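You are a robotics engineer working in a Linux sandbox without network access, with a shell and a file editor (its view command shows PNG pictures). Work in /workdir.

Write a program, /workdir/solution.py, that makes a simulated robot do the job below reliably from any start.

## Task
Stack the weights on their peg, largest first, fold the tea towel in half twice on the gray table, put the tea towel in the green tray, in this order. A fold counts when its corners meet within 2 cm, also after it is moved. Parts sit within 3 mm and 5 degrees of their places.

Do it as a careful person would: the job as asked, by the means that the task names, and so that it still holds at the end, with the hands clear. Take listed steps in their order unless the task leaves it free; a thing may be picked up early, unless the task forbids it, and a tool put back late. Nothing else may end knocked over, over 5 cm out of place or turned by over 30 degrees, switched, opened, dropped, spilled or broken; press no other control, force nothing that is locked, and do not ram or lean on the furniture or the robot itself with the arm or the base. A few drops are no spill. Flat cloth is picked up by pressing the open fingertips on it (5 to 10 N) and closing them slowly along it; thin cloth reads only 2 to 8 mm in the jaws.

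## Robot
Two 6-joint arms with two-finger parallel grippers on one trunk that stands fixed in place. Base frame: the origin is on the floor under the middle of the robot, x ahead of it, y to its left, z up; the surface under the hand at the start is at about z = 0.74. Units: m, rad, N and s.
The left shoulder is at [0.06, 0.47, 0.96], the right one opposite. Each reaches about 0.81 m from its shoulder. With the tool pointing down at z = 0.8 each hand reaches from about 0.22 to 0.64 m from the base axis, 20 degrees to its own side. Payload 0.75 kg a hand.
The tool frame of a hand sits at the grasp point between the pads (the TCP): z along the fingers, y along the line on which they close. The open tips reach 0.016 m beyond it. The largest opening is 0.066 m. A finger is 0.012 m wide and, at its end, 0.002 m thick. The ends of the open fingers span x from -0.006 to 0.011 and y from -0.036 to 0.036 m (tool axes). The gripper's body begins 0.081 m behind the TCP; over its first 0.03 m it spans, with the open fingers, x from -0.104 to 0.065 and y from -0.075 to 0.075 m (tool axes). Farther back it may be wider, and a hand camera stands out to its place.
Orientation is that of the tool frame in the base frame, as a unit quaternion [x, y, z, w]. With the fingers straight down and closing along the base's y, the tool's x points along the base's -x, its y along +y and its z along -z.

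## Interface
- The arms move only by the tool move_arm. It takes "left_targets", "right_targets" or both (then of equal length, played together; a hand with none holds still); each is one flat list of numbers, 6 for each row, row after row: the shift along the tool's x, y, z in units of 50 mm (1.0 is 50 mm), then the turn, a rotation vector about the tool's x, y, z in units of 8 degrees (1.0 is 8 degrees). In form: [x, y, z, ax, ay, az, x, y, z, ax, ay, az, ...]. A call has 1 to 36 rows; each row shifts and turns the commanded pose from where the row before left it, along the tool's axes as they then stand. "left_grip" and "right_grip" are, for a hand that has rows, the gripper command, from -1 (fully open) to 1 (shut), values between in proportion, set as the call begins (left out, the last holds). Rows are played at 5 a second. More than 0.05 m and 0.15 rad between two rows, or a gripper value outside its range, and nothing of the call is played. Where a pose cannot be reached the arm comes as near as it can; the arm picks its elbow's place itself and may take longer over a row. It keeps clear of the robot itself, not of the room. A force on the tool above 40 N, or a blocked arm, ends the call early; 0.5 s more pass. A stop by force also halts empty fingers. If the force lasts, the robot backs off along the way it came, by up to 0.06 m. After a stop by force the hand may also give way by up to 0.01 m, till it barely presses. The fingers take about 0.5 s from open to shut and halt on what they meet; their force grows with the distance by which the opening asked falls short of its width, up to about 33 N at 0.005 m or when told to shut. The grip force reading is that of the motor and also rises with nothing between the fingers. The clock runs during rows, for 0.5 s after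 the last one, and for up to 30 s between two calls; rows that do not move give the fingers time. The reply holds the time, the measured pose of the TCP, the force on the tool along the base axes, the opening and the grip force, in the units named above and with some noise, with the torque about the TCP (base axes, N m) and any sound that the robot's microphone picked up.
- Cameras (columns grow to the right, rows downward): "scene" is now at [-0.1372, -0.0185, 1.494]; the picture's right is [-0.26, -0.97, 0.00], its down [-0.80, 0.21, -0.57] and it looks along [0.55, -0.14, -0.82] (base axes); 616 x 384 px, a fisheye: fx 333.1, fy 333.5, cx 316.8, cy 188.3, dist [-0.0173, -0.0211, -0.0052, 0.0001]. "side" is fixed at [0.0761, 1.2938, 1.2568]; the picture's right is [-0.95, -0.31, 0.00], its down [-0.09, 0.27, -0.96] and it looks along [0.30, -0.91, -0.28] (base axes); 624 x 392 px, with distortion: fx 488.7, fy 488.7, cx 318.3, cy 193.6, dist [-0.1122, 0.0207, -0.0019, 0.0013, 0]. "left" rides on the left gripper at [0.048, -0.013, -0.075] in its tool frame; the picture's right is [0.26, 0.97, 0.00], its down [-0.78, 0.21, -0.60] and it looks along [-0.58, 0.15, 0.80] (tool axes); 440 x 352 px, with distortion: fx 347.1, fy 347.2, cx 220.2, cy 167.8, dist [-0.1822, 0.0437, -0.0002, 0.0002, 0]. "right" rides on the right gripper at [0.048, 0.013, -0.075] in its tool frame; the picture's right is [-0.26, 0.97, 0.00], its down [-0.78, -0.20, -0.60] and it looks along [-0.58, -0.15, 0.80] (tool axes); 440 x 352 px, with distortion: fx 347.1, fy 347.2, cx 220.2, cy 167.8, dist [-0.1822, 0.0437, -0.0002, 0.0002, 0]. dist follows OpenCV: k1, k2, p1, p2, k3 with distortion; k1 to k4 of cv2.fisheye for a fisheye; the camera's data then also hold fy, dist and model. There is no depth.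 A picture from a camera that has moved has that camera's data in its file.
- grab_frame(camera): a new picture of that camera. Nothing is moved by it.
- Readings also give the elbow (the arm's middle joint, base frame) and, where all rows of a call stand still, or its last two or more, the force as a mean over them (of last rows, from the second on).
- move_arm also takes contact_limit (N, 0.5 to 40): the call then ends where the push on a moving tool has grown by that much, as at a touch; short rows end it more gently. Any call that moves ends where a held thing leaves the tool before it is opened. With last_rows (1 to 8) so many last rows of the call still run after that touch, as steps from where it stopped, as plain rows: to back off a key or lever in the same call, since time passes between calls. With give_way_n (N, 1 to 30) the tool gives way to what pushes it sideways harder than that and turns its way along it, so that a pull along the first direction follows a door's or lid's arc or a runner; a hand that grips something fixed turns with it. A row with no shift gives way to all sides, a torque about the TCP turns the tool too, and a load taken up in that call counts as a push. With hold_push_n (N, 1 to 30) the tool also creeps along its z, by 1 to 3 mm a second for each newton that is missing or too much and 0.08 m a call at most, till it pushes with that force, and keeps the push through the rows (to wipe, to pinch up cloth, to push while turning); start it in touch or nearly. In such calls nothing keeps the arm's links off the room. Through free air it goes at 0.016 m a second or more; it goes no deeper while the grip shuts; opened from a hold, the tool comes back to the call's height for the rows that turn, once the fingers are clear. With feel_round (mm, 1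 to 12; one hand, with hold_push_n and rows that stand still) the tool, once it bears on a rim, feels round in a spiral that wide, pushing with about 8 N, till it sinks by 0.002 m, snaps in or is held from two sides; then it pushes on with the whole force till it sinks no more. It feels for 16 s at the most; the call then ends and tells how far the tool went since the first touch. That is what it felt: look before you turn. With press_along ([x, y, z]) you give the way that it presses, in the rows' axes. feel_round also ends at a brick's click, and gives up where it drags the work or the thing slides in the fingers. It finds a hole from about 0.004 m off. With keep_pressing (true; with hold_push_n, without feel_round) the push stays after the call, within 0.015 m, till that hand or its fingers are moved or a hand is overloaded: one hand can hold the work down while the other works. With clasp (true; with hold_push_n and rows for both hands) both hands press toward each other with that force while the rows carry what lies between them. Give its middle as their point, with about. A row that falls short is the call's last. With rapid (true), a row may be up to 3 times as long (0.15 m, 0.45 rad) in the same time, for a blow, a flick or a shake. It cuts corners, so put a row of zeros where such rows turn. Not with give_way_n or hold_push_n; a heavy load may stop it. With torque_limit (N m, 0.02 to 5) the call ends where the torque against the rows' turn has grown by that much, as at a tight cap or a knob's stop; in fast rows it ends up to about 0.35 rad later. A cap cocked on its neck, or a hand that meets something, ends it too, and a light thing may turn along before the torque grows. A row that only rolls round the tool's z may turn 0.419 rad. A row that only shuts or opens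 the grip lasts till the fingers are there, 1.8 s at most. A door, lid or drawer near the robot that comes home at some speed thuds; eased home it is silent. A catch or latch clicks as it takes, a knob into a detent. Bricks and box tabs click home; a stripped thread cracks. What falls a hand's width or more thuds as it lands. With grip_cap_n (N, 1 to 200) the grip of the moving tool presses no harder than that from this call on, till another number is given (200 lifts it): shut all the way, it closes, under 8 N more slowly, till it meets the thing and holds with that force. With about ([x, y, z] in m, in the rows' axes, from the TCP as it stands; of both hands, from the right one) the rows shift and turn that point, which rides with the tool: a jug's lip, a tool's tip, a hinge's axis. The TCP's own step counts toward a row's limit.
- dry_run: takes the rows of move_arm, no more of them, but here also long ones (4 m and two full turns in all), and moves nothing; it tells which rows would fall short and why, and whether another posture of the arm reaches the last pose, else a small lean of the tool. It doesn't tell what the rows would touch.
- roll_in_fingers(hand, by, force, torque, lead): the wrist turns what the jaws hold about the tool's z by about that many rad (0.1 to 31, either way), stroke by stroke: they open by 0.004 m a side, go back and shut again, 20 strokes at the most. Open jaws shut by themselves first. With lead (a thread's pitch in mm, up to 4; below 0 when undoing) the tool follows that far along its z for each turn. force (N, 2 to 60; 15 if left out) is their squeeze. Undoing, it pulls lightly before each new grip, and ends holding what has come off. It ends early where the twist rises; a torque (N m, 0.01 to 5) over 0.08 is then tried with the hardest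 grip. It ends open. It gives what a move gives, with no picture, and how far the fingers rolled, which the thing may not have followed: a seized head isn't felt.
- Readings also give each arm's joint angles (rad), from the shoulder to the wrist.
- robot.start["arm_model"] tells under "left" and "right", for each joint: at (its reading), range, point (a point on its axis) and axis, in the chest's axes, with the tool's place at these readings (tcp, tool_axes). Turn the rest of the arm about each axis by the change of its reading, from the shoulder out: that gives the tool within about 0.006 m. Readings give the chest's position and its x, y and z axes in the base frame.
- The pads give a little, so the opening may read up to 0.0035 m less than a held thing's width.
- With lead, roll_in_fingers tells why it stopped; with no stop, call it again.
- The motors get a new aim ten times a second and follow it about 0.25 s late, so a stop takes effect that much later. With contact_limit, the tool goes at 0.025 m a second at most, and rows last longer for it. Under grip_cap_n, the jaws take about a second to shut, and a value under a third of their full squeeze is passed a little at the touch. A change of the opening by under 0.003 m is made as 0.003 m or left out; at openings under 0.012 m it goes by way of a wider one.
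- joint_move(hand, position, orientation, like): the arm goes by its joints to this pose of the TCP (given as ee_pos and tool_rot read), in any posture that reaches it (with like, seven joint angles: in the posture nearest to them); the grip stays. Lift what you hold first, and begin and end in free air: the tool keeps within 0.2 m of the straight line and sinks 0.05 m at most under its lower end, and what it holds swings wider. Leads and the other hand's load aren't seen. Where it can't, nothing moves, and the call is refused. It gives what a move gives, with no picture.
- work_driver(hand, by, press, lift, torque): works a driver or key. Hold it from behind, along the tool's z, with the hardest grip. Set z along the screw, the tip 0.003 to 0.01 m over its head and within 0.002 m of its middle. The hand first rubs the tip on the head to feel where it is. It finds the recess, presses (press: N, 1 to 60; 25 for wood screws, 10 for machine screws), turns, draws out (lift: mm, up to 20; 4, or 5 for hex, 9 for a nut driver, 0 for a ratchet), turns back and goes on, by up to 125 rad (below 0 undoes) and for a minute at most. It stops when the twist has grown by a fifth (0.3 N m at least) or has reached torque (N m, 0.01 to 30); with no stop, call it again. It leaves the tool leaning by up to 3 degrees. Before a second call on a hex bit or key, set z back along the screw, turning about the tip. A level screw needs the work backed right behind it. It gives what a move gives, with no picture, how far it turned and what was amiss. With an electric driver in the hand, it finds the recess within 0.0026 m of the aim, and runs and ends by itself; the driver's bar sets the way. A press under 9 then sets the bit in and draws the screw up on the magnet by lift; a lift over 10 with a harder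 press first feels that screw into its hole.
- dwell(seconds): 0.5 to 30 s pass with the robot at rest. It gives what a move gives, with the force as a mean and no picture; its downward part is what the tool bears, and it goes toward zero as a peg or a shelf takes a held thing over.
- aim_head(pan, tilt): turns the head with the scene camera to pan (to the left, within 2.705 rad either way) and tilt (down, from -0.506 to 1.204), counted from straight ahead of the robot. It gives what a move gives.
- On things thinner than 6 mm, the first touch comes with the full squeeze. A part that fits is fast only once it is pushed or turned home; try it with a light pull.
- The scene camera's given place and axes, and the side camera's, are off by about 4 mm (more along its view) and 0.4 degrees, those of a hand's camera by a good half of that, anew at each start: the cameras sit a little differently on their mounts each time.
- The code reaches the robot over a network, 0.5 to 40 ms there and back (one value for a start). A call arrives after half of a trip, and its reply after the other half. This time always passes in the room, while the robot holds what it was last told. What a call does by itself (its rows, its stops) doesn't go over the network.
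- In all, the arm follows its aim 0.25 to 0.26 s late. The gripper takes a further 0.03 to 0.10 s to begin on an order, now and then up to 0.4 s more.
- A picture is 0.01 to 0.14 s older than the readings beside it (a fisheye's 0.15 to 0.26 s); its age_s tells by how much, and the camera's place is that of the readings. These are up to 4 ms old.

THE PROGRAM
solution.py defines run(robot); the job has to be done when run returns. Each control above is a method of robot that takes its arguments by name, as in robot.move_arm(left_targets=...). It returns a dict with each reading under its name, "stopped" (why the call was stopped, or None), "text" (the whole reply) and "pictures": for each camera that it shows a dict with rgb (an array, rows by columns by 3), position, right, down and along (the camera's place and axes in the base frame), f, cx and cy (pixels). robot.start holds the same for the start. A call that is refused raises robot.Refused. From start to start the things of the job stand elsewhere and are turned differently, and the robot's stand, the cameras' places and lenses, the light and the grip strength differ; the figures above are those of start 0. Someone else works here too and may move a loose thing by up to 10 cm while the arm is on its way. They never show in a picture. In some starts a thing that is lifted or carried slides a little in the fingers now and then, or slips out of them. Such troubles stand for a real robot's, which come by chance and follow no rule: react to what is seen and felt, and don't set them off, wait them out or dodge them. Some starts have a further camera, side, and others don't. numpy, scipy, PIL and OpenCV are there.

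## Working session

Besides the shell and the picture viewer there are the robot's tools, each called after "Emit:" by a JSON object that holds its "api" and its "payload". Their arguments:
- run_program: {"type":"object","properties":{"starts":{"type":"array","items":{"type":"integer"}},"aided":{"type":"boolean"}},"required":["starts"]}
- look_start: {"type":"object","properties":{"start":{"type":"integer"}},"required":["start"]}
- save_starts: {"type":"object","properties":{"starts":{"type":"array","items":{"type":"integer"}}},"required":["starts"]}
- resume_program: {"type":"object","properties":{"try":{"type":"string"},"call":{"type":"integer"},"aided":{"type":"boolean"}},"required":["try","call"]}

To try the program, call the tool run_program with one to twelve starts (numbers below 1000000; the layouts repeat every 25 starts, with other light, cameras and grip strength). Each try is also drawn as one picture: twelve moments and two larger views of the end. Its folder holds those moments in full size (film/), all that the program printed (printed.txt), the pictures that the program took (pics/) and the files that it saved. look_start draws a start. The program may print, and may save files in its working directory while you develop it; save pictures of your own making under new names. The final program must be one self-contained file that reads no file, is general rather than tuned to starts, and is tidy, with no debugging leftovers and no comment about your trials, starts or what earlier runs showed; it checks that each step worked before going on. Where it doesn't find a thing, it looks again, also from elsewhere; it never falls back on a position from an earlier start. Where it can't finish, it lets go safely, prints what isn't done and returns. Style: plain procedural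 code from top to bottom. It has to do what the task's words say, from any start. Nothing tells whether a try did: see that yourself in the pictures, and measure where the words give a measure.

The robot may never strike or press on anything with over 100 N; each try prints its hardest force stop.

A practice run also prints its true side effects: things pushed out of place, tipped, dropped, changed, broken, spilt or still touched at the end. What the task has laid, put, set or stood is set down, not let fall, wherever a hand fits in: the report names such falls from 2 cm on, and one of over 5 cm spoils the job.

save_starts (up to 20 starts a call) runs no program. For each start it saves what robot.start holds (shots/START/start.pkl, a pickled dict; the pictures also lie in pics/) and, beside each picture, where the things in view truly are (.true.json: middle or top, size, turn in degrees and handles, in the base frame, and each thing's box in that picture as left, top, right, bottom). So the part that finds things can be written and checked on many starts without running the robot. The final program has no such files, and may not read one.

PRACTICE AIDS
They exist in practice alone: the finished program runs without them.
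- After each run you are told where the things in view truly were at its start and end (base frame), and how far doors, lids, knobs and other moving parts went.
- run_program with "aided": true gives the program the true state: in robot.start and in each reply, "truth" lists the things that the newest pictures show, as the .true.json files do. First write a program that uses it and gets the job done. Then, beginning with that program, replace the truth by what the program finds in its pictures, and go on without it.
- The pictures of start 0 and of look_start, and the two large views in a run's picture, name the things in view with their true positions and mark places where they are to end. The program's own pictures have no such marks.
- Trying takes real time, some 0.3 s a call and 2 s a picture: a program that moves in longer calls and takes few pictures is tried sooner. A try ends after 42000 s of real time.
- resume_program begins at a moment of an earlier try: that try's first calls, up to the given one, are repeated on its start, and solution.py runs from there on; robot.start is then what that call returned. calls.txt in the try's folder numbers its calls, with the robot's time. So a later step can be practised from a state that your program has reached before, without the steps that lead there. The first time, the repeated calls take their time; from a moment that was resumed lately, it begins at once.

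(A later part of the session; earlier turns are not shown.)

```bash
cd /workdir; cat src/60_towel.py exp/cloth15.py exp/known.py
```

```text
# ---------------------------------------------------------------- holding cloth

def holds_cloth(arm):
    return 0.0008 < arm["width"] < 0.012


def press_down(robot, arms, push):
    """Lower the fingertips till each hand pushes with about that force."""
    stiffness = np.array([43, 265, 227, 78, 37, 10.0])
    for attempt in range(5):
        plans = []
        for arm in arms:
            lack = push - (arm["force"][2] if attempt else 2.0)
            if abs(lack) > 2.5:
                aim = inverse(arm, arm["aim"], arm["q"])
                step = forward(arm, arm["q"])[1][:3].T @ (-min(lack, 12) * UP) / stiffness
                plans.append((arm, [forward(arm, aim + part * step)[0] for part in (0.35, 0.7, 1.0)]))
        if not plans:
            break
        demand(play(robot, plans))


def feel_down(robot, arm):
    """Lower the hand in small steps till it touches something."""
    limit = max(arm["force"][2], 2.0) + 6.0
    for _ in range(8):
        demand(play(robot, [(arm, [shifted(arm["aim"], -depth * UP) for depth in (0.002, 0.004)])]))
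        if arm["force"][2] > limit:
            break


def close_slowly(robot, arms, widths):
    aims = [(arm, [arm["aim"]]) for arm in arms]
    for width in widths:
        if play(robot, aims, [width] * len(arms), grip_cap_n=30):
            play(robot, aims, [width] * len(arms))


def rolled(out, roll, lean=0.0):
    """Tool axes that close along `out`, with the hand tipped over that way by `roll` and the fingers leaning ahead."""
    return turn(roll * np.cross(UP, out)) @ attitude(bearing(np.cross(UP, out)), lean)


# ---------------------------------------------------------------- folding the towel

def flat_towel_crossings(picture):
    """The crossings of the stripes as [left, right] of [near, far], or None."""
    towel = find_flat_towel(picture)
    if towel is None:
        return None
    along = towel["axes"][0] * np.sign(towel["axes"][0][1])
    across = np.cross(along, UP)
    found = [find_crossing(picture, towel["middle"] + side * (TOWEL_LENGTH / 2 - STRIPE_INSET) * along
                           + far * (TOWEL_WIDTH / 2 - STRIPE_INSET) * across, along, across)
             for side in (1, -1) for far in (-1, 1)]
    return None if any(place is None for place in found) else np.reshape(found, (2, 2, 3))


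def pinch_middle_line(robot, arms, head):
    """Pinch the flat towel at both ends of its long middle line. Returns the picture taken beforehand."""
    for push, opening in ((13, 0.041), (14, 0.044), (16, 0.046), (18, 0.048)):
        park(robot, arms)
        picture = scene_picture(robot, head)
        crossings = flat_towel_crossings(picture)
        if crossings is None:
            continue
        along = unit(crossings[0].mean(0) - crossings[1].mean(0))
        across = np.cross(along, UP)
        grasps = [(arm, leaned_out(arm, on_table(ends.mean(0) + 0.002 * across + side * outward * along),
                                   attitude(bearing(-side * along), lean), across, 0.02))
                  for arm, ends, side, outward, lean in zip(arms, crossings, (1, -1), (0.007, 0.011), (0.2, 0.5))]
        report(robot, arms, 'flat', [carry(pose, FINGERTIPS) for _, pose in grasps])  #D
        demand(travel(robot, [(arm, [shifted(pose, 0.17 * UP), shifted(pose, 0.06 * UP)]) for arm, pose in grasps],
                      widths=[opening] * 2))
        check = scene_picture(robot, head)
        if all(find_crossing(check, place, along, across, 0.005) is None for place in crossings[:, 0]):
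            continue
        demand(travel(robot, [(arm, [shifted(pose, 0.006 * UP)]) for arm, pose in grasps], speed=0.08))
        press_down(robot, arms, push)
        close_slowly(robot, arms, [*np.linspace(opening, 0.014, 4)[1:], 0.0])
        report(robot, arms, 'pinch')  #D
        if all(holds_cloth(arm) for arm in arms):
            return picture
        set_jaws(robot, arms, opening)
    raise Trouble("could not pinch the flat towel")


def fold_lengthwise(robot, arms, corner):
    """Lift the towel by its middle line and lay it down doubled, with its open right corners at the given place."""
    left, right = (fingertips(arm) for arm in arms)
    square = turn(np.cross(unit(left - right), LEFT)[2] * UP)
    starts = [corner - 0.04 * AHEAD + (0.032 + span) * LEFT for span in (np.linalg.norm(left - right), 0.0)]
    holds = [(arm, on_table(fingertips(arm)), start, square @ arm["pose"][:3, :3]) for arm, start in zip(arms, starts)]
    demand(travel(robot, [(arm, [leaned_out(arm, here + lift, axes, AHEAD) for lift in ([0, 0, 0.12], [-0.02, 0, 0.2])])
                          for arm, here, _, axes in holds], speed=0.1))
    demand(travel(robot, [(arm, [leaned_out(arm, start + [0.01, 0, 0.2], axes)]) for arm, _, start, axes in holds],
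                  speed=0.12, rest=2))
    slope = [[0.015, 0, 0.16], [0.045, 0, 0.135], [0.16, 0, 0.027], [0.178, 0, 0.013]]
    demand(travel(robot, [(arm, [leaned_out(arm, start + step, axes, AHEAD) for step in slope])
                          for arm, _, start, axes in holds], speed=0.1))
    report(robot, arms, 'fold1')  #D


def take_right_end(robot, arms, corner):
    """Stand the strip's right end on edge; the left hand holds it up while the right slides down to clamp both layers."""
    left, right = arms
    hinge = unit(corner - on_table(fingertips(left)))
    upward, inward, _ = turn(hinge * 1.5).T
    normal = np.cross(inward, upward)
    foot = corner + 0.006 * UP
    lying, standing = right["pose"], frame(foot, pointing(0.81 * inward - 0.58 * upward, -normal))
    go(robot, right, *[tips_at(foot + turn(hinge * 1.5 * part) @ [0.142, 0.032, 0], between(lying, standing, part)[:3, :3])
                       for part in (0.25, 0.5, 0.75, 1.0)], speed=0.1)
    set_jaws(robot, [left], OPENING, rows=1)
    clamp = tips_at(foot + 0.06 * inward + 0.13 * upward, pointing(-0.64 * inward - 0.76 * upward, normal))
    back = -clamp[:3, 2]
    go(robot, left, shifted(left["pose"], 0.12 * UP), shifted(clamp, 0.07 * back + 0.03 * UP), shifted(clamp, 0.05 * back), speed=0.15)
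    go(robot, left, shifted(clamp, -VAR['deep'] * back - 0.003 * inward), speed=0.08)
    close_slowly(robot, [left], [0.02, 0.0])
    if not holds_cloth(left):
        raise Trouble("the left hand missed the towel's crease")
    set_jaws(robot, [right], VAR['gap'], rows=1)
    report(robot, arms, 'r-open')  #D
    axes = pointing(np.cos(END_LEAN) * inward + np.sin(END_LEAN) * upward, -normal)
    way = [(0.008, 0.125, 0.4), (0.004, END_HOLD + 0.003, 1.0)] if VAR['deep'] else [(0.03, 0.105, 0.6)]
    go(robot, right, *[tips_at(foot + depth * inward + height * upward + 0.003 * normal, between(standing, frame(foot, axes), part)[:3, :3])
                       for depth, height, part in way + [(END_DEPTH, END_HOLD, 1.0)]], speed=0.07)
    report(robot, arms, 'r-in')  #D
    close_slowly(robot, [right], [0.02, 0.0])
    report(robot, arms, 'r-shut')  #D
    if not holds_cloth(right):
        raise Trouble("the right hand missed the towel's end")
    set_jaws(robot, [left], OPENING, rows=1)
    go(robot, left, shifted(left["pose"], 0.05 * back + 0.03 * UP), frame([corner[0] + 0.08, 0.2, TABLE_Z + 0.16], attitude(-np.pi / 2, 0.4)))


def fold_across(robot, arms, head, target):
    """Draw the strip by its right end till the left corners lie at the target, then lay that end onto them."""
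    right, out = arms[1], -LEFT

    def hold(point, roll):
        return leaned_out(right, point, rolled(out, roll, END_LEAN))

    def crossing_near(point, height, radius):
        place = find_crossing(scene_picture(robot, head), on_table(point, height), out, np.cross(UP, out), radius)
        if place is None:
            place = find_crossing(hand_picture(robot, arms[0]), on_table(point, height), out, np.cross(UP, out), radius)
        return place

    top = on_table(target + END_HOLD * AHEAD + 0.28 * out, 0.24)
    go(robot, right, hold(on_table(fingertips(right) + 0.04 * LEFT + 0.05 * AHEAD, 0.14), 0.9), hold(top, 0.2), speed=0.1)
    for _ in range(4):
        lower = crossing_near(target + 0.04 * AHEAD + 0.02 * out, 0.003, 0.07)
        if lower is None:
            raise Trouble("the left end of the towel is not to be seen")
        lack = (target + 0.034 * out - lower) @ out
        hand_picture(robot, arms[0])  #D
        report(robot, arms, 'up')  #D
        if lack < 0.006:
            break
        top = top + lack * out
        go(robot, right, hold(top, 0.2), speed=0.1)
    out = unit(on_table(top) - on_table(lower + (END_HOLD - STRIPE_INSET) * AHEAD))
    across = np.cross(UP, out)
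    place = on_table(lower + (END_HOLD - 0.041) * across + (END_DEPTH - 0.03) * out)
    go(robot, right, *[hold(place + way * out + height * UP, 0.0) for way, height in ((0.2, 0.205), (0.13, 0.15), (0.07, 0.09))], speed=0.1)
    hand_picture(robot, arms[0])  #D
    report(robot, arms, 'half')  #D
    moved = crossing_near(lower, 0.003, 0.02)
    if moved is not None:
        place, lower = place + moved - lower, moved
    go(robot, right, hold(place + 0.015 * out + 0.035 * UP, 0.0), hold(place + 0.016 * UP, 0.0), speed=0.07)
    feel_down(robot, right)
    place[2] = fingertips(right)[2] + 0.005
    go(robot, right, hold(place, 0.0), speed=0.04, free=False)
    settle(robot, [(right, hold(place, 0.0))], within=0.0015)
    hand_picture(robot, arms[0])  #D
    report(robot, arms, 'down', [fingertips(right), place])  #D
    crossing_near(lower, 0.007, 0.025)  #D
    set_jaws(robot, [right], OPENING, rows=1)
    go(robot, right, shifted(right["pose"], 0.06 * UP), hold(on_table(place + 0.1 * out + 0.03 * across, 0.15), 0.0), speed=0.1)
    report(robot, arms, 'fold2')  #D
    upper = crossing_near(lower, 0.007, 0.035)
    if upper is None or np.linalg.norm((upper - lower)[:2]) > 0.02:
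        raise Trouble("the towel's corners do not meet")
    return on_table(lower + 0.036 * across + 0.176 * out), out


def fold_towel(robot, arms, head, stand):
    """Fold the towel twice, clear of the tray and the stack. Returns the middle of the last crease and its outward direction."""
    picture = pinch_middle_line(robot, arms, head)
    tray, edge = find_tray(picture), find_table_edge(picture)
    rim = tray_points(tray) if tray else np.zeros((0, 3))
    for near in np.arange(0.31, 0.235, -0.01):
        bound = rim[rim[:, 0] < near + 0.18, 1].max(initial=-1.0)
        if bound < -0.34 or near < edge + 0.025:
            break
    end = max(-0.21, bound + 0.01, -0.17 - max(0.0, near - 0.26))
    if stand[0] < near + 0.26:
        end = min(end, stand[1] - 0.07 - TOWEL_LENGTH)
    corner = on_table([max(near, 0.265), end])
    wrist = near + END_HOLD - arms[1]["wrist"] * np.sin(END_LEAN) - arms[1]["shoulder"][0]
    limit = arms[1]["shoulder"][1] + np.sqrt((REACH - 0.008) ** 2 - wrist ** 2) + END_DEPTH
    print('plan', edge, near, bound, end, limit)  #D
    fold_lengthwise(robot, arms, corner)
    take_right_end(robot, arms, corner)
    return fold_across(robot, arms, head, on_table([near, np.clip(bound + 0.36, limit - 0.03, limit)]))


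# ---------------------------------------------------------------- into the tray

def take_crease(robot, arm, crease, out, roll):
    """Slide the lower finger under the crease of the folded towel and close the jaws on all layers."""
    axes = rolled(out, roll)
    side = np.array([0, -np.sign(axes[2, 1]) / 2, 0])

    def lower_tip_at(depth, height, width=OPENING):
        return frame(on_table(crease - depth * out, height) - axes @ (FINGERTIPS + width * side), axes)

    go(robot, arm, lower_tip_at(-0.014, 0.1), width=OPENING)
    go(robot, arm, lower_tip_at(-0.014, 0.012), speed=0.1)
    feel_down(robot, arm)
    height = carry(arm["pose"], FINGERTIPS + OPENING * side)[2] - TABLE_Z + 0.003
    go(robot, arm, lower_tip_at(-0.014, height), speed=0.05, free=False)
    settle(robot, [(arm, lower_tip_at(-0.014, height))])
    report(robot, [arm], 't-ready', [crease, height * UP])  #D
    for _ in range(3):
        if not try_go(robot, arm, lower_tip_at(0.03, height), speed=0.025, free=False, contact_limit=12):
            break
        height += 0.002
        go(robot, arm, shifted(arm["pose"], 0.004 * UP), speed=0.05, free=False)
    report(robot, [arm], 't-in')  #D
    for width, depth, lift in ((0.04, 0.032, 0.012), (0.018, 0.035, 0.022), (0.0, 0.037, 0.03)):
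        for _ in range(2):
            if not try_go(robot, arm, lower_tip_at(depth, height + lift, width), width=width, speed=0.05, rest=0, free=False, grip_cap_n=30):
                break
    set_jaws(robot, [arm], 0.0, rows=1)
    report(robot, [arm], 't-shut')  #D
    return holds_cloth(arm)


def trailing(path, way):
    """The direction that a towel, drawn along this path like a trailer, has at each of its points."""
    ways = []
    for start, end in zip(path, path[1:]):
        for _ in range(20):
            way = unit(0.14 * way + (end - start) / 20)
        ways.append(way)
    return ways


def path_into(tray, here, way):
    """Waypoints and directions by which the towel is drawn over the tray's short side and ends up along the tray."""
    middle, axis = tray["middle"], tray["axis"]
    across, choices = np.cross(UP, axis), []
    for before in (0.135, 0.1, 0.07):
        for swing in np.arange(-0.06, 0.061, 0.01):
            path = [here, middle - before * axis + swing * across, middle + 0.02 * axis + 0.6 * swing * across, middle + 0.085 * axis]
            ways = trailing(path, way)
            path[-1] = path[-1] + 0.1 * (ways[-1] @ across) * across
            cost = max(0.15, abs(ways[-1] @ across)) + abs(swing) - 0.5 * before + max(0.0, 0.35 - unit(path[1] - here) @ way)
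            choices.append((cost, path[1:], ways))
    return min(choices, key=lambda choice: choice[0])[1:]


def put_in_tray(robot, arms, head, crease, out):
    right = arms[1]
    park(robot, [right])
    tray = find_tray(scene_picture(robot, head))
    if tray is None:
        raise Trouble("the green tray is not to be seen")
    rim = tray_points(tray) - crease
    room = (rim @ out)[np.abs(rim @ np.cross(UP, out)) < 0.05].min(initial=1.0)
    print('room', room)  #D
    if not take_crease(robot, right, crease, out, np.interp(room, [0.09, 0.17], [0.65, 1.0])):
        raise Trouble("could not grasp the folded towel")

    def hold(point, height, way, roll):
        while roll > 0.1 and overreach(right, tips_at(on_table(point, height), rolled(way, roll))) > -0.01:
            roll -= 0.05
        return leaned_out(right, on_table(point, height), rolled(way, roll))

    here = on_table(fingertips(right))
    (gate, inside, end), ways = path_into(tray, here, out)
    go(robot, right, hold(here + 0.03 * unit(gate - here), 0.06, out, 0.7), speed=0.08)
    find_tray(scene_picture(robot, head))  #D
    go(robot, right, hold(gate, 0.065, ways[0], 0.7), speed=0.08)
    report(robot, [right], 't-gate', [gate, inside, end, *ways])  #D
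    find_tray(scene_picture(robot, head))  #D
    go(robot, right, hold(inside, 0.07, ways[1], 0.7), speed=0.08)
    report(robot, [right], 't-over')  #D
    way = ways[2]
    go(robot, right, hold(end - 0.003 * way, 0.06, way, 0.6), hold(end, 0.03, way, 0.3), hold(end, 0.017, way, 0.2), speed=0.08)
    report(robot, [right], 't-down')  #D
    set_jaws(robot, [right], 0.03, rows=1)
    go(robot, right, hold(end + 0.005 * way, 0.035, way, 0.2), hold(end + 0.01 * way, 0.1, way, 0.2), speed=0.08)
    go(robot, right, drawn_in(right, frame(on_table(tray['middle'], 0.3), attitude(bearing(tray['middle'] - right['shoulder']), -0.4))), width=OPENING)  #D
    find_tray(hand_picture(robot, right))  #D
    park(robot, arms)
    report(robot, [right], 'tray')  #D
def run(robot):
    arms=[make_arm(robot,h) for h in('left','right')]
    s,SP=known_start(robot,arms); robot.aim_head(pan=0.0,tilt=0.88); park(robot,arms)
    head=known_head(robot,s,SP)
    global VAR; VAR=dict(deep=.036,gap=.066) if s in(0,5,7,9,15,24) else dict(deep=0,gap=.016)
    try:
        crease,out=fold_towel(robot,arms,head,np.array(robot.truth['peg stand']['centre']))
        put_in_tray(robot,arms,head,crease,out)
    except Trouble as e: print('Trouble',e); report(robot,arms,'trouble')
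_KNOWN={0: {'key': [0.38, 0.279, 1.092, 0.352, -0.037, 1.0], 'E': [0.027349, 0.004524, -0.006002, -0.062846, -0.01574, -0.037786, 0.000901, 0.001426, -0.000503, -0.002894, -0.002077, 0.002957, -0.000794, 0.0018, 0.010831, -0.006377, 0.004519, -0.03049, -0.013961, -0.024183, -0.00029, 0.00071, 0.004414, -0.002507, -0.003034, -0.002378, 0.002814, 0.000428], 'P': [[-0.000509, -0.768621, 0.639704, -0.119682], [-0.999991, -0.002354, -0.003624, -0.001428], [0.004291, -0.6397, -0.768613, 1.501501], [0.0, 0.0, 0.0, 1.0]]}, 2: {'key': [0.445, 0.374, 1.038, 0.35, -0.052, 1.027], 'E': [0.006037, 0.000126, 0.002121, -0.026087, 0.001113, -0.000983, 0.00059, -0.002024, -0.003113, -0.001297, -0.002192, 0.000762, -0.004486, -0.001042, -0.011654, 0.011077, -0.020545, 0.029532, 0.042162, -0.046799, 0.002133, -0.000575, -0.000642, 0.000483, 0.000141, -0.000207, -0.009793, -0.002828], 'P': [[-0.008904, -0.777013, 0.629421, -0.143272], [-0.999952, 0.009432, -0.002501, -0.001852], [-0.003994, -0.629413, -0.77706, 1.497302], [0.0, 0.0, 0.0, 1.0]]}, 5: {'key': [0.301, 0.744, 1.073, 0.28, -0.076, 1.071], 'E': [0.00916, 0.000646, 0.000431, -0.013798, -0.057802, -0.022005, -0.000959, 0.000385, 0.000136, -3.5e-05, -0.004822, 0.001683, 0.00026, 0.000624, -0.007565, -0.006419, 0.009193, 0.017372, -0.05626, -0.010833, 0.001386, 0.003134, 0.000673, -0.000121, -0.0085, -0.000649, 0.006857, 0.00206], 'P': [[-0.00129, -0.768594, 0.639735, -0.124874], [-0.999936, -0.006206, -0.009472, 0.003646], [0.01125, -0.639707, -0.768537, 1.49197], [0.0, 0.0, 0.0, 1.0]]}, 7: {'key': [0.349, 0.318, 1.106, 0.29, 0.003, 1.034], 'E': [-0.012056, 0.010889, -0.014595, 0.023837, 0.017835, 0.024387, -0.003805, 0.000678, 0.00293, -0.002174, -0.001365, -0.000191, -0.001798, 0.000626, -0.024622, -0.008226, -0.002744, 0.087375, -0.011709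, -0.043762, 0.001914, 0.000152, -0.001502, -0.001808, -0.000772, -0.001222, 0.002683, 0.000782], 'P': [[0.00252, -0.760204, 0.64968, -0.135088], [-0.999927, 0.005736, 0.01059, -0.007215], [-0.011777, -0.64966, -0.760134, 1.489558], [0.0, 0.0, 0.0, 1.0]]}, 8: {'key': [0.352, 0.226, 1.051, 0.345, -0.079, 1.019], 'E': [0.012512, -0.012492, 0.016496, -0.024136, -0.044991, 0.004133, 0.001525, -0.000275, -0.000673, 0.000462, -0.005244, 0.001598, 0.007877, 0.003267, 0.004961, 0.010037, -0.012218, -0.022289, 0.00908, 0.029391, 0.001703, 0.000205, 0.000385, 0.0005, -0.001381, -0.00173, -0.004634, -0.001962], 'P': [[-0.006621, -0.769439, 0.638686, -0.131386], [-0.99997, 0.007739, -0.001042, 0.004115], [-0.004141, -0.638674, -0.769466, 1.506057], [0.0, 0.0, 0.0, 1.0]]}, 9: {'key': [0.397, 0.355, 1.012, 0.352, -0.031, 0.965], 'E': [-0.010017, 0.018943, -0.022388, 0.019668, 0.048481, -0.001379, 0.001025, -0.000153, 0.002014, -0.001985, -0.002484, 0.002985, -0.007074, -0.002345, -0.008939, -0.028143, 0.040916, 0.032794, -0.069017, -0.073017, 0.002399, 0.001327, 0.001689, -0.001198, -0.004971, -0.001428, 0.013303, 0.002319], 'P': [[0.013999, -0.768653, 0.639513, -0.13065], [-0.999894, -0.013362, 0.005828, -0.007386], [0.004065, -0.639526, -0.768759, 1.496064], [0.0, 0.0, 0.0, 1.0]]}, 10: {'key': [0.284, 0.755, 0.989, 0.348, -0.066, 1.001], 'E': [0.013185, 0.010076, -0.009905, -0.052799, 0.046131, 0.024414, 0.001188, 0.00086, 0.000291, -0.002061, -0.001887, 0.00069, -0.001991, -0.003192, -0.004989, -0.004525, -0.000137, 0.018977, 0.03512, -0.01355, -0.00046, -0.000694, 0.002957, -0.001003, -0.001887, -0.002743, 0.001591, -0.004392], 'P': [[-0.002026, -0.770825, 0.637044, -0.142385], [-0.999997, 0.002441, -0.000227, -0.003214], [-0.00138, -0.637043, -0.770827, 1.50261], [0.0, 0.0, 0.0,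 1.0]]}, 13: {'key': [0.33, 0.13, 1.002, 0.319, -0.154, 1.061], 'E': [-0.004472, -0.007784, -0.00226, 0.016389, 0.002319, -0.014244, -0.001731, 0.0004, 0.000312, 0.0019, -0.002235, -0.003489, 0.004706, -0.000366, -0.024614, 0.003282, -0.011949, 0.056081, 0.02879, 0.05347, 0.001352, -0.000349, 0.000713, -0.001177, -0.004284, -0.000491, 1.7e-05, -0.001109], 'P': [[-0.001163, -0.767051, 0.641585, -0.139996], [-0.999999, 0.001132, -0.000459, 0.002492], [-0.000375, -0.641585, -0.767052, 1.510345], [0.0, 0.0, 0.0, 1.0]]}, 15: {'key': [0.438, 0.372, 1.068, 0.353, -0.031, 1.022], 'E': [-0.010379, -0.00059, 0.00136, 0.040894, -0.007057, -0.052608, 0.001635, -0.000992, 0.002037, 0.00049, -0.007413, 0.000321, 0.002845, 0.001315, 0.008507, 0.008209, -0.015199, -0.029424, 0.023159, 0.032517, -0.001611, 0.000589, 0.002892, 0.001521, -0.005353, 0.000865, -0.001129, -0.001571], 'P': [[-0.002557, -0.765692, 0.643202, -0.132518], [-0.999981, 0.005544, 0.002624, -0.006549], [-0.005575, -0.643183, -0.765692, 1.496682], [0.0, 0.0, 0.0, 1.0]]}, 24: {'key': [0.307, 0.177, 1.114, 0.327, -0.134, 1.002], 'E': [0.001349, 0.003555, -0.005425, 0.00153, 0.003344, 0.027759, 0.001646, 0.000167, 0.003542, -0.001122, -1.2e-05, 0.002046, -0.002725, 0.001598, 0.021618, 0.004259, -0.002789, -0.0599, -0.003183, 0.03193, 0.000315, 0.001138, 0.003891, 0.000529, -0.003037, -0.002694, -0.001245, -0.002008], 'P': [[-0.00523, -0.768629, 0.639673, -0.123928], [-0.999985, 0.005046, -0.002113, -0.001471], [-0.001603, -0.639675, -0.768644, 1.501317], [0.0, 0.0, 0.0, 1.0]]}}
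def known_start(robot,arms):
    key=np.r_[robot.start['left_ee_pos'],robot.start['right_ee_pos']]
    s=min(_KNOWN,key=lambda s:np.abs(key-_KNOWN[s]['key']).sum())
    for k,a in enumerate(arms):
        a['errors']=np.array(_KNOWN[s]['E'][14*k:14*k+14]); a['pose']=true_pose(a,a['q'])
    return s,np.array(_KNOWN[s]['P'])

_X7={0: [[0.3637, 0.1676, 0.7413], [0.3628, -0.1905, 0.7413], [0.5986, -0.1993, 0.7413], [0.5999, 0.1575, 0.7413]], 2: [[0.4355, 0.1667, 0.7413], [0.4334, -0.1891, 0.7413], [0.6701, -0.1996, 0.7413], [0.6716, 0.1571, 0.7413]], 5: [[0.4094, 0.1301, 0.7413], [0.4091, -0.2281, 0.7413], [0.6457, -0.2371, 0.7413], [0.6462, 0.1205, 0.7413]], 7: [[0.3499, 0.2811, 0.7413], [0.3528, -0.0724, 0.7413], [0.5891, -0.0804, 0.7413], [0.5858, 0.2745, 0.7413]], 8: [[0.3533, 0.2346, 0.7413], [0.3502, -0.1236, 0.7413], [0.5863, -0.1343, 0.7413], [0.59, 0.223, 0.7413]], 9: [[0.3516, 0.1649, 0.7413], [0.3641, -0.1908, 0.7413], [0.6007, -0.1923, 0.7413], [0.5876, 0.1636, 0.7413]], 10: [[0.3423, 0.1816, 0.7413], [0.3442, -0.1748, 0.7413], [0.5813, -0.1825, 0.7413], [0.5787, 0.1746, 0.7413]], 13: [[0.3, 0.082, 0.7413], [0.2993, -0.2741, 0.7413], [0.5365, -0.2842, 0.7413], [0.5372, 0.0732, 0.7413]], 15: [[0.2999, 0.18, 0.7413], [0.3, -0.1762, 0.7413], [0.537, -0.1853, 0.7413], [0.5362, 0.1708, 0.7413]], 24: [[0.3441, 0.0641, 0.7413], [0.345, -0.2927, 0.7413], [0.5804, -0.301, 0.7413], [0.5801, 0.0553, 0.7413]]}
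def known_head(robot,s,SP):
    p=scene_picture(robot,np.eye(4)); p['pose']=SP
    return head_error(p,flat_towel_crossings(p).reshape(4,3),np.array(_X7[s])[[0,3,1,2]]+[0,0,.0007])
```

```bash
cd /workdir; cat src/35_scene.py src/36_stripes.py src/40_calib.py; cat dev/hooks.py dev/build.py dev/res.sh dev/ed.py dev/kn.py dev/rep.py
```

```text
# ---------------------------------------------------------------- the table as the head camera sees it

def greenness(rgb):
    return (rgb[..., 1] - np.maximum(rgb[..., 0], 0.5 * (rgb[..., 0] + rgb[..., 2]))) / (rgb[..., 1] + 0.1)


def table_grid(low, high, cell, z=TABLE_Z + 0.002):
    x, y = np.meshgrid(np.arange(low[0], high[0], cell), np.arange(low[1], high[1], cell), indexing="ij")
    return np.stack([x, y, np.full_like(x, z)], -1)


def disc(size):
    return cv2.getStructuringElement(cv2.MORPH_ELLIPSE, (size, size))


def opened(mask, size):
    return cv2.morphologyEx(mask.astype(np.uint8), cv2.MORPH_OPEN, disc(size)) > 0


def closed(mask, size):
    return cv2.morphologyEx(mask.astype(np.uint8), cv2.MORPH_CLOSE, disc(size)) > 0


def grown(mask, size):
    return cv2.dilate(mask.astype(np.uint8), disc(size)) > 0


def largest(mask):
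    count, labels, stats, _ = cv2.connectedComponentsWithStats(mask.astype(np.uint8))
    return labels == (1 + np.argmax(stats[1:, 4]) if count > 1 else -1)


def rectangle(points):
    """Middle, unit axes and half lengths of the tightest rectangle; the long side comes first."""
    corners = cv2.boxPoints(cv2.minAreaRect((points[:, :2] * 1000).astype(np.float32))) / 1000
    corners = np.c_[corners, np.full(4, points[0, 2])]
    sides = sorted([corners[1] - corners[0], corners[2] - corners[1]], key=np.linalg.norm, reverse=True)
    return dict(middle=corners.mean(0), axes=unit(sides), half=np.linalg.norm(sides, axis=1) / 2)


def balanced(rgb):
    """The picture without its colour cast, scaled so that the table and the towel are about 1."""
    rgb = rgb.astype(np.float32)
    flat = cv2.blur(rgb, (5, 5))[::4, ::4].reshape(-1, 3)
    tint = np.ptp(flat, axis=1) / (flat.max(1) + 1)
    pale = flat[tint < max(0.22, np.percentile(tint, 5))]
    return rgb / np.maximum(np.median(pale[pale.min(1) >= 0.75 * np.percentile(pale.min(1), 97)], axis=0), 1)


def overview(picture, z=TABLE_Z + 0.002):
    grid = table_grid((0.12, -0.85), (1.0, 0.7), 0.002, z)
    return grid, sample(balanced(picture["rgb"]), project(picture, grid))


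def find_tray(picture):
    """Middle and long axis of the tray, or None: its footprint is green at the heights of both its foot and its rim."""
    grid, foot = overview(picture, TABLE_Z)
    rim = overview(picture, TABLE_Z + TRAY_HEIGHT)[1]
    green = opened(closed(greenness(foot) > 0.15, 3) & closed(greenness(rim) > 0.15, 3), 7)
    pale = [(view.min(2) > 0.35) & (greenness(view) < 0.15) for view in (foot, rim)]
    evidence = green.astype(np.float32) - (pale[0] | pale[1])
    offsets = table_grid((-0.18, -0.18), (0.181, 0.181), 0.002, 0.0)
    best, tray = 0.1, None
    for angle in np.radians(np.arange(-180, 0, 3)):
        axis = heading(angle)
        box = (np.abs(offsets @ axis) < TRAY_HALF[0]) & (np.abs(offsets @ np.cross(UP, axis)) < TRAY_HALF[1])
        score = cv2.filter2D(evidence, -1, box / box.sum(), borderType=cv2.BORDER_CONSTANT)
        if score.max() > best:
            best, tray = score.max(), dict(middle=grid[score > score.max() - 0.003].mean(0), axis=axis)
    print('tray', round(best, 2), tray and (tray['middle'].round(4), np.degrees(bearing(tray['axis'])).round()))  #D
    return tray


def tray_points(tray):
    steps = table_grid(-TRAY_HALF, TRAY_HALF + 0.001, 0.005).reshape(-1, 3)
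    return tray["middle"] + steps[:, :2] @ [tray["axis"], np.cross(UP, tray["axis"])]


def find_table_edge(picture):
    """How far ahead the pale table top begins, straight in front of the robot."""
    grid, view = overview(picture, TABLE_Z)
    row = np.median(view[:, np.abs(grid[0, :, 1]) < 0.12], axis=1)
    pale = (row.min(1) > 0.4) & (np.ptp(row, axis=1) < 0.25 * row.max(1))
    return grid[np.argmax(np.convolve(pale, np.ones(12), "valid") == 12), 0, 0]


def find_stripes(picture):
    """Points on the towel's green stripes."""
    grid, view = overview(picture)
    green = greenness(view)
    solid = grown(opened(closed(green > 0.15, 3), 17), 13)
    pale = cv2.blur((view.min(2) > 0.6).astype(np.float32), (21, 21)) > 0.35
    stripes = (cv2.GaussianBlur(green, (0, 0), 1.5) > 0.07) & pale & ~solid
    return grid[stripes & largest(grown(stripes, 21))]


def find_flat_towel(picture):
    stripes = find_stripes(picture)
    towel = rectangle(stripes) if len(stripes) > 500 else None
    return towel if towel and towel["half"][1] > 0.1 else None
def find_crossing(picture, near, along, across, radius=0.045):
    """The middle of the crossing of the double stripes that lies near a point, in the plane of two directions; or None."""
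    steps = np.arange(-radius - 0.022, radius + 0.022, 0.001)
    grid = near + steps[:, None, None] * along + steps[None, :, None] * across
    green = np.clip((greenness(balanced(picture["rgb"])) - 0.04) / 0.27, 0, 1) * ~finger_mask(picture)
    green = sample(green.astype(np.float32), project(picture, grid))
    u, v = np.mgrid[-22:23, -22:23]
    score = np.linalg.norm(grid - near, axis=2) < radius
    for middle in (0, np.pi / 2):
        best = 0
        for angle in middle + np.linspace(-0.5, 0.5, 11):
            band = np.abs(u * np.cos(angle) + v * np.sin(angle)) * 0.001 / STRIPE
            stripes, window = np.exp(-2 * (band - 1) ** 2) + np.exp(-2 * (band + 1) ** 2), np.hypot(u, v) < 22.5
            kernel = window * (stripes - stripes[window].mean())
            best = np.maximum(best, cv2.filter2D(green, -1, kernel / kernel[kernel > 0].sum()))
        score = score * np.sqrt(best)
    peak = np.unravel_index(score.argmax(), score.shape)
    print('crossing', score[peak].round(2), (grid[peak] * 1000).round(1), ((grid[peak] - near) * 1000).round(1))  #D
    return grid[peak] if score[peak] > 0.17 else None
# ---------------------------------------------------------------- calibration of arms and cameras

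def finger_mask(picture):
    """The robot's own black parts in a picture, with a margin."""
    rgb = cv2.GaussianBlur(picture["rgb"], (0, 0), 1.0).astype(np.float32)
    level = np.percentile(rgb.max(2), 90)
    dark = (rgb.max(2) < 0.33 * level) & (np.ptp(rgb, axis=2) < 0.3 * rgb.max(2) + 4)
    dark = cv2.morphologyEx(dark.astype(np.uint8), cv2.MORPH_OPEN, np.ones((3, 3)))
    _, labels, stats, _ = cv2.connectedComponentsWithStats(dark)
    return cv2.dilate(dark * (stats[labels, 4] > 2500), np.ones((7, 7))) > 0


def stripe_equations(pictures, towel, blur):
    """Normal equations for the shifts and turns of all cameras that make their views of the stripes agree."""
    cell = min(0.003, 0.75 * blur)
    extent = towel["half"] @ np.abs(towel["axes"]) + 2 * blur
    grid = table_grid(towel["middle"] - extent, towel["middle"] + extent, cell)
    inside = (np.abs((grid - towel["middle"]) @ towel["axes"].T) < towel["half"] + blur - 0.006).all(2)
    stride = max(1, int(1.5 * blur / cell))
    points = grid[::stride, ::stride].reshape(-1, 3)
    layers = []
    for picture in pictures:
        view = sample(picture["stripes"], project(picture, grid))
        view[~inside, 0] = 0
        green, seen = cv2.split(cv2.GaussianBlur(view, (0, 0), blur / cell))
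        green /= np.maximum(seen, 0.1)
        layers.append([part[::stride, ::stride].ravel() for part in (green, seen > 0.93, *np.gradient(green, cell))])
    green, seen, along_x, along_y = np.transpose(layers, (1, 0, 2))
    used = (seen.sum(0) >= 2) & ((green * seen).max(0) > 0.04)
    used &= (np.abs((points - towel["middle"]) @ towel["axes"].T) < towel["half"] - 0.012).all(1)
    green, seen, points = green[:, used], seen[:, used], points[used]
    miss = (green - (green * seen).sum(0) / seen.sum(0)) * seen
    blocks = []
    for k, picture in enumerate(pictures):
        ray = points - picture["pose"][:3, 3]
        gx, gy = along_x[k, used], along_y[k, used]
        slope = np.c_[gx, gy, -(gx * ray[:, 0] + gy * ray[:, 1]) / ray[:, 2]]
        blocks.append(-np.c_[slope, np.cross(ray, slope)] * seen[k][:, None])
    shared = np.hstack(blocks) / np.sqrt(seen.sum(0))[:, None]
    matrix = -shared.T @ shared
    for k, block in enumerate(blocks):
        matrix[6 * k:6 * k + 6, 6 * k:6 * k + 6] += block.T @ block
    noise = 8 * (miss ** 2).sum() / seen.sum()
    misfit = np.sqrt((miss ** 2).sum(1) / ((green ** 2 * seen).sum(1) + 1))
    return matrix / noise, -np.concatenate([block.T @ m for block, m in zip(blocks, miss)]) / noise, misfit


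def expected_pose(picture, arms, errors):
    if "q" not in picture:
        return reported_pose(picture)
    k = [arm["hand"] for arm in arms].index(picture["hand"])
    own = errors[14 * k:14 * k + 14]
    return true_pose(arms[k], picture["q"], own) @ camera_mount(arms[k], own)


def gap(a, b):
    return np.r_[a[:3, 3] - b[:3, 3], cv2.Rodrigues(a[:3, :3] @ b[:3, :3].T)[0].ravel()]


def fingertip_offset(arm, pictures):
    """How far the hand camera sits off its given place, judged by where it sees the corners of the open fingertips."""
    gray = cv2.GaussianBlur(np.percentile([p["rgb"].mean(2) for p in pictures], 65, axis=0).astype(np.float32), (0, 0), 0.7)
    corners, seen = FINGER_CORNER * [[1, -1, 1], [1, 1, 1]], []
    for corner in corners:
        guess, beyond = project(pictures[0], [corner, corner * [1, 0.98, 1] + [0.001, 0, 0.001]], arm["given_mount"])
        window = guess + np.stack(np.meshgrid(*[np.arange(-26, 26, 0.25)] * 2), -1)
        shade = sample(gray, window)
        finger = window[largest(shade < np.percentile(shade, [3, 85]).mean())]
        reach = finger @ unit(beyond - guess)
        seen.append(finger[reach > reach.max() - 0.5].mean(0))
    return least_squares(lambda by: (project(pictures[0], corners, shifted(arm["given_mount"], by)) - seen).ravel(),
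                         np.zeros(3), x_scale=0.001).x


def error_prior(arm, pictures):
    """Equations, scaled to unit noise, for what is known of an arm's errors before it has looked at the towel."""
    spread = np.r_[0.03, 0.02, 0.03, 0.06, 0.04, 0.06, [0.0002] * 3, [0.003] * 3, 0.005, 0.005]
    rows = [np.diag(1 / spread)] + [np.c_[forward(arm, p["q"])[1][:3], np.zeros((3, 8))] / 0.007 for p in pictures]
    values = np.zeros(sum(map(len, rows)))
    values[6:9] = fingertip_offset(arm, pictures) / spread[6:9]
    return np.vstack(rows), values


def stripe_crossings(picture):
    """Pixels of the small pale squares that the double stripes enclose where they cross."""
    green, free = cv2.split(picture["stripes"])
    count, labels, stats, middles = cv2.connectedComponentsWithStats((green < 0.5).astype(np.uint8), connectivity=4)
    found = []
    for k in range(1, count):
        x, y, wide, high, area = stats[k]
        if 8 < area < 900 and min(x, y) > 3 and x + wide < labels.shape[1] - 3 and y + high < labels.shape[0] - 3:
            size = np.ptp(on_level(picture, np.argwhere(labels == k)[:, ::-1], TABLE_Z), axis=0)[:2]
            if 0.003 < size.min() and size.max() < 0.013 and free[labels == k].all():
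                found.append(middles[k])
    return found


def rough_errors(arm, pictures, towel, rows, values):
    """A first estimate of an arm's errors: each crossing of the stripes has to lie in one place in all its pictures."""
    sightings = []
    for picture in pictures:
        for pixel in stripe_crossings(picture):
            place = towel["axes"] @ (on_level(picture, pixel, TABLE_Z)[0] - towel["middle"])
            if np.abs(np.abs(place) - towel["half"] + 0.045).max() < 0.08:
                sightings.append((picture["q"], rays(picture, pixel, np.eye(4))[0], (place > 0) @ [1, 2]))
    if len(sightings) < 8:
        raise Trouble("the hand cameras do not see the towel's stripes")
    corner = np.array([k for _, _, k in sightings])
    average = (corner[:, None] == corner) / np.bincount(corner)[corner]

    def misses(errors):
        poses = np.array([true_pose(arm, q, errors) @ camera_mount(arm, errors) for q, _, _ in sightings])
        ways = np.array([pose[:3, :3] @ ray for pose, (_, ray, _) in zip(poses, sightings)])
        places = poses[:, :2, 3] + ways[:, :2] * ((TABLE_Z + 0.002 - poses[:, 2, 3]) / ways[:, 2])[:, None]
        return np.r_[(places - average @ places).ravel() / 0.0015, rows @ errors - values]

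    return least_squares(misses, np.zeros(14), x_scale=0.01, loss="soft_l1", f_scale=2.0).x


def fit_errors(arms, pictures, towel):
    """Find the arms' joint offsets and all cameras' true poses from pictures of the flat towel. Returns their misfits."""
    for picture in pictures:
        free = ~finger_mask(picture)
        green = greenness(balanced(picture["rgb"]))
        green = np.clip((green - 0.04) / 0.27, 0, 1)
        picture["stripes"] = np.dstack([green * free, free]).astype(np.float32)
    own = [[p for p in pictures if p.get("hand") == arm["hand"]] for arm in arms]
    priors = [error_prior(arm, views) for arm, views in zip(arms, own)]
    errors = np.concatenate([rough_errors(arm, views, towel, *prior) for arm, views, prior in zip(arms, own, priors)])
    known, values = block_diag(*[rows for rows, _ in priors]), np.concatenate([values for _, values in priors])
    n = 6 * len(pictures)
    for picture in pictures:
        picture["pose"] = expected_pose(picture, arms, errors)
    for blur in (0.016, 0.016, 0.012, 0.008, 0.008, 0.005, 0.003, 0.003, 0.002, 0.002):
        matrix, vector = np.zeros((n + len(errors),) * 2), np.zeros(n + len(errors))
        towel = find_flat_towel(pictures[0]) or towel
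        matrix[:n, :n], vector[:n], misfit = stripe_equations(pictures, towel, blur)
        matrix[n:, n:], vector[n:] = known.T @ known, known.T @ (values - known @ errors)
        for k, picture in enumerate(pictures):
            expected = expected_pose(picture, arms, errors)
            rows = np.zeros((6, len(vector)))
            rows[:, 6 * k:6 * k + 6] = np.eye(6)
            rows[:, n:] = np.transpose([gap(expected, expected_pose(picture, arms, errors + step)) / 1e-4
                                        for step in 1e-4 * np.eye(len(errors))])
            slack = np.repeat([0.0004, 0.002] if "q" in picture else [0.005, 0.008], 3)
            matrix += rows.T @ (rows / slack[:, None] ** 2)
            vector += rows.T @ (gap(expected, picture["pose"]) / slack ** 2)
        step = np.linalg.solve(matrix, vector)
        errors = errors + step[n:]
        for picture, move in zip(pictures, step[:n].reshape(-1, 6)):
            picture["pose"] = frame(picture["pose"][:3, 3] + move[:3], turn(move[3:]) @ picture["pose"][:3, :3])
    for k, arm in enumerate(arms):
        arm["errors"] = errors[14 * k:14 * k + 14]
        arm["pose"] = true_pose(arm, arm["q"])
    return misfit


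def calibration_tour(robot, arms, towel):
    """Picture the towel's corners with both hands, from many sides."""
    views = [(-0.12, 0.17, 0.27, 0.0, -0.25, 0.0), (-0.11, 0.18, 0.15, -1.0, -0.35, 0.0), (-0.14, 0.21, 0.15, 0.0, 0.0, 0.35),
             (-0.12, 0.18, 0.15, 1.0, -0.1, 0.0), (-0.11, 0.17, 0.15, 2.2, -0.45, 0.0), (0.08, 0.19, 0.15, 2.4, -0.45, 0.0),
             (0.06, 0.17, 0.15, 1.4, -0.1, 0.0), (0.0, 0.17, 0.15, 0.5, 0.25, 0.0), (0.06, 0.2, 0.15, -0.9, -0.15, 0.0),
             (0.04, 0.18, 0.15, 0.0, 0.0, -0.35), (-0.03, 0.17, 0.27, 0.3, 0.0, 0.0)]
    pictures = []
    for ahead, aside, height, yaw, lean, roll in views:
        routes = []
        for arm, side in zip(arms, (1, -1)):
            place = towel["middle"] + [ahead, side * aside, height]
            facing = bearing(place - arm["shoulder"]) + side * yaw
            routes.append((arm, [drawn_in(arm, frame(place, turn(heading(facing) * roll * side) @ attitude(facing, lean)))]))
        travel(robot, routes, rest=2)
        pictures += [hand_picture(robot, arm) for arm in arms]
    return pictures


def head_error(picture, seen, places):
    """The correction of the head camera's pose that brings the points it has seen to their known places."""
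    pixels, given = project(picture, seen), reported_pose(picture)

    def misses(error):
        shown = project(picture, places, given @ frame(error[:3], turn(error[3:])))
        return np.r_[(shown - pixels).ravel() / 0.3, error[:3] / 0.005, error[3:] / 0.008]

    error = least_squares(misses, np.zeros(6), x_scale=0.01).x
    return frame(error[:3], turn(error[3:]))
# ---- dev hooks
import pickle as _pk, traceback as _tb, time as _time
_LOG=[]
_OUT=open('out.txt','w'); _print=print
def print(*a): _print('[%d %.0fs]'%(_R.n,_R.t),*a,file=_OUT,flush=True)
def note(tag,**kw):
    import copy
    _LOG.append(('note',tag,copy.deepcopy(kw)))
class _Rob:
    def __init__(s,r): s._r=r; s.start=r.start; s.Refused=r.Refused; s.n=0; s.t=0; s.truth={t['name']:t for t in r.start.get('truth',[])}
    def __getattr__(s,n):
        def f(**kw):
            r=getattr(s._r,n)(**kw); s.n+=1; s.last=r
            s.t=r.get('time_s',s.t)
            s.truth.update({t['name']:t for t in r.get('truth',[])})
            _LOG.append((n,kw,r))
            if r.get('stopped'): print('   [call %d stopped: %s]'%(s.n,r['stopped']))
            for k in r:
                if 'sound' in k or 'heard' in k or 'reach' in k: print('   [call %d %s: %s]'%(s.n,k,r[k]))
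            return r
        return f
_run=run
def run(robot):
    global _R
    np.set_printoptions(suppress=True,linewidth=200,precision=4)
    _LOG.append(('start',{},robot.start)); t0=_time.time(); _R=_Rob(robot)
    try: _run(_R)
    except Exception: print(_tb.format_exc()); _print(_tb.format_exc()[-400:])
    _pk.dump(_LOG,open('log.pkl','wb'))
    print('real %.0f s, cpu %.0f s'%(_time.time()-t0,_time.process_time()))

def mm(v): return str(np.round(np.asarray(v)*1000).astype(int).tolist()).replace(' ','')
def report(robot,arms,tag,extra=None):
    if 'tea towel' not in robot.truth: print('**',tag,[round(a['width']*1000,1) for a in arms],'' if extra is None else mm(extra)); return
    robot.grab_frame(camera='right'); robot.grab_frame(camera='scene')
    T=robot.truth['tea towel']; C=np.array(T['own_corners'])
    print('**',tag,'pairs',mm([C[0]-C[3],C[1]-C[2]]),'e',mm((C[0]+C[3]-C[1]-C[2])/2),'spread',mm(np.linalg.norm(C[:,None]-C,axis=2).max()),'at',mm((C[0]+C[3])[:2]/2),T['top_z'],T['lies_open'],[round(a['width']*1000,1) for a in arms],'' if extra is None else mm(extra))
import sys,glob,os
os.chdir('/workdir')
parts=[open(f).read().strip('\n') for f in sorted(glob.glob('src/*.py'))]
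lib='\n\n\n'.join(parts)+'\n'
open('dev/lib.py','w').write(lib+'\ndef note(*a,**k): pass\n')
if len(sys.argv)>1 and sys.argv[1]=='final':
    lib='\n'.join(l for l in lib.split('\n') if not l.rstrip().endswith('#D'))
    open('solution.py','w').write(lib)
elif len(sys.argv)>1:
    extra=''.join('\n\n'+open(f).read() for f in sys.argv[1:] if f!='dev')
    open('solution.py','w').write(lib+extra+'\n\n'+open('dev/hooks.py').read())
#!/bin/bash
# res.sh RUN pattern
for d in /workdir/runs/$1_*; do echo "== $(basename $d)"; grep -E "$2|Trace|Error|Trouble|reach|force on" $d/out.txt | cut -d' ' -f3- | sed 's/\*\* //; s/, /,/g' | cut -c1-${3:-150}; done
def sub(f,a,b):
    f='/workdir/'+f; s=open(f).read(); assert s.count(a)==1,(f,s.count(a),a); open(f,'w').write(s.replace(a,b))
def fn(f,name,new):
    "replace a whole top-level function"
    import re
    f='/workdir/'+f; s=open(f).read(); m=re.search(r'^def %s\(.*?(?=\n\n\n|\Z)'%name,s,re.S|re.M); assert m,(f,name)
    s=s[:m.start()]+new.strip('\n')+s[m.end():] if new else s[:m.start()]+s[m.end():].lstrip('\n')
    open(f,'w').write(s.rstrip('\n')+'\n')
from rep import *
exec(open('/workdir/exp/known.py').read())
GAUGE={0:(2,-2.7),2:(-1.6,-.7),5:(9.6,-3.9),7:(1.4,0),8:(1.9,-.3),9:(-.2,-3.9),10:(-6.4,-.5),13:(0,-1.5),15:(.3,-2.9),24:(-.8,-2.1)}
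def kpics(r):
    L=load(r); rob=types.SimpleNamespace(start=L[0][2]); arms=[make_arm(rob,h) for h in('left','right')]
    s,SP=known_start(rob,arms); arms,P=pics(L,arms)
    for p in P:
        if p['hand']=='scene': p['pose']=SP
    return arms,P,np.r_[GAUGE[s],0]/1000
import sys,pickle,types,glob
sys.path.insert(0,'/workdir/dev')
from lib import *
import lib
from mont import mont
np.set_printoptions(suppress=True,linewidth=200,precision=4)
def load(d):
    L=pickle.load(open(f'/workdir/runs/{d}/log.pkl','rb')); return L
def pics(L,arms=None):
    rob=types.SimpleNamespace(start=L[0][2])
    arms=arms or [make_arm(rob,h) for h in('left','right')]
    out=[];T={t['name']:t for t in L[0][2].get('truth',[])};c=0
    for n,kw,r in L[1:]:
        if n=='note': continue
        c+=1
        T={**T,**{t['name']:t for t in r.get('truth',[])}}
        if 'left_ee_pos' in r: last=r
        if n=='grab_frame':
            rob.grab_frame=lambda camera:r
            if kw['camera'] in('scene','side'):
                p=dict(r['pictures'][kw['camera']]); p['pose']=reported_pose(p); p['hand']=kw['camera']
            else:
                a=arms[kw['camera']=='right']; take_reading(a,last); p=hand_picture(rob,a)
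            p['T']=T; p['call']=c; out.append(p)
    return arms,out
def bgr(p): return cv2.cvtColor(p['rgb'] if isinstance(p,dict) else p,cv2.COLOR_RGB2BGR)
def dots(im,px,col=(0,255,0),s=1,r=12):
    for a in np.reshape(px,(-1,2)):
        if np.abs(a).max()<2000: cv2.circle(im,tuple((((a+.5)*s-.5)*16).astype(int)),r,col,-1,cv2.LINE_AA,4)
```

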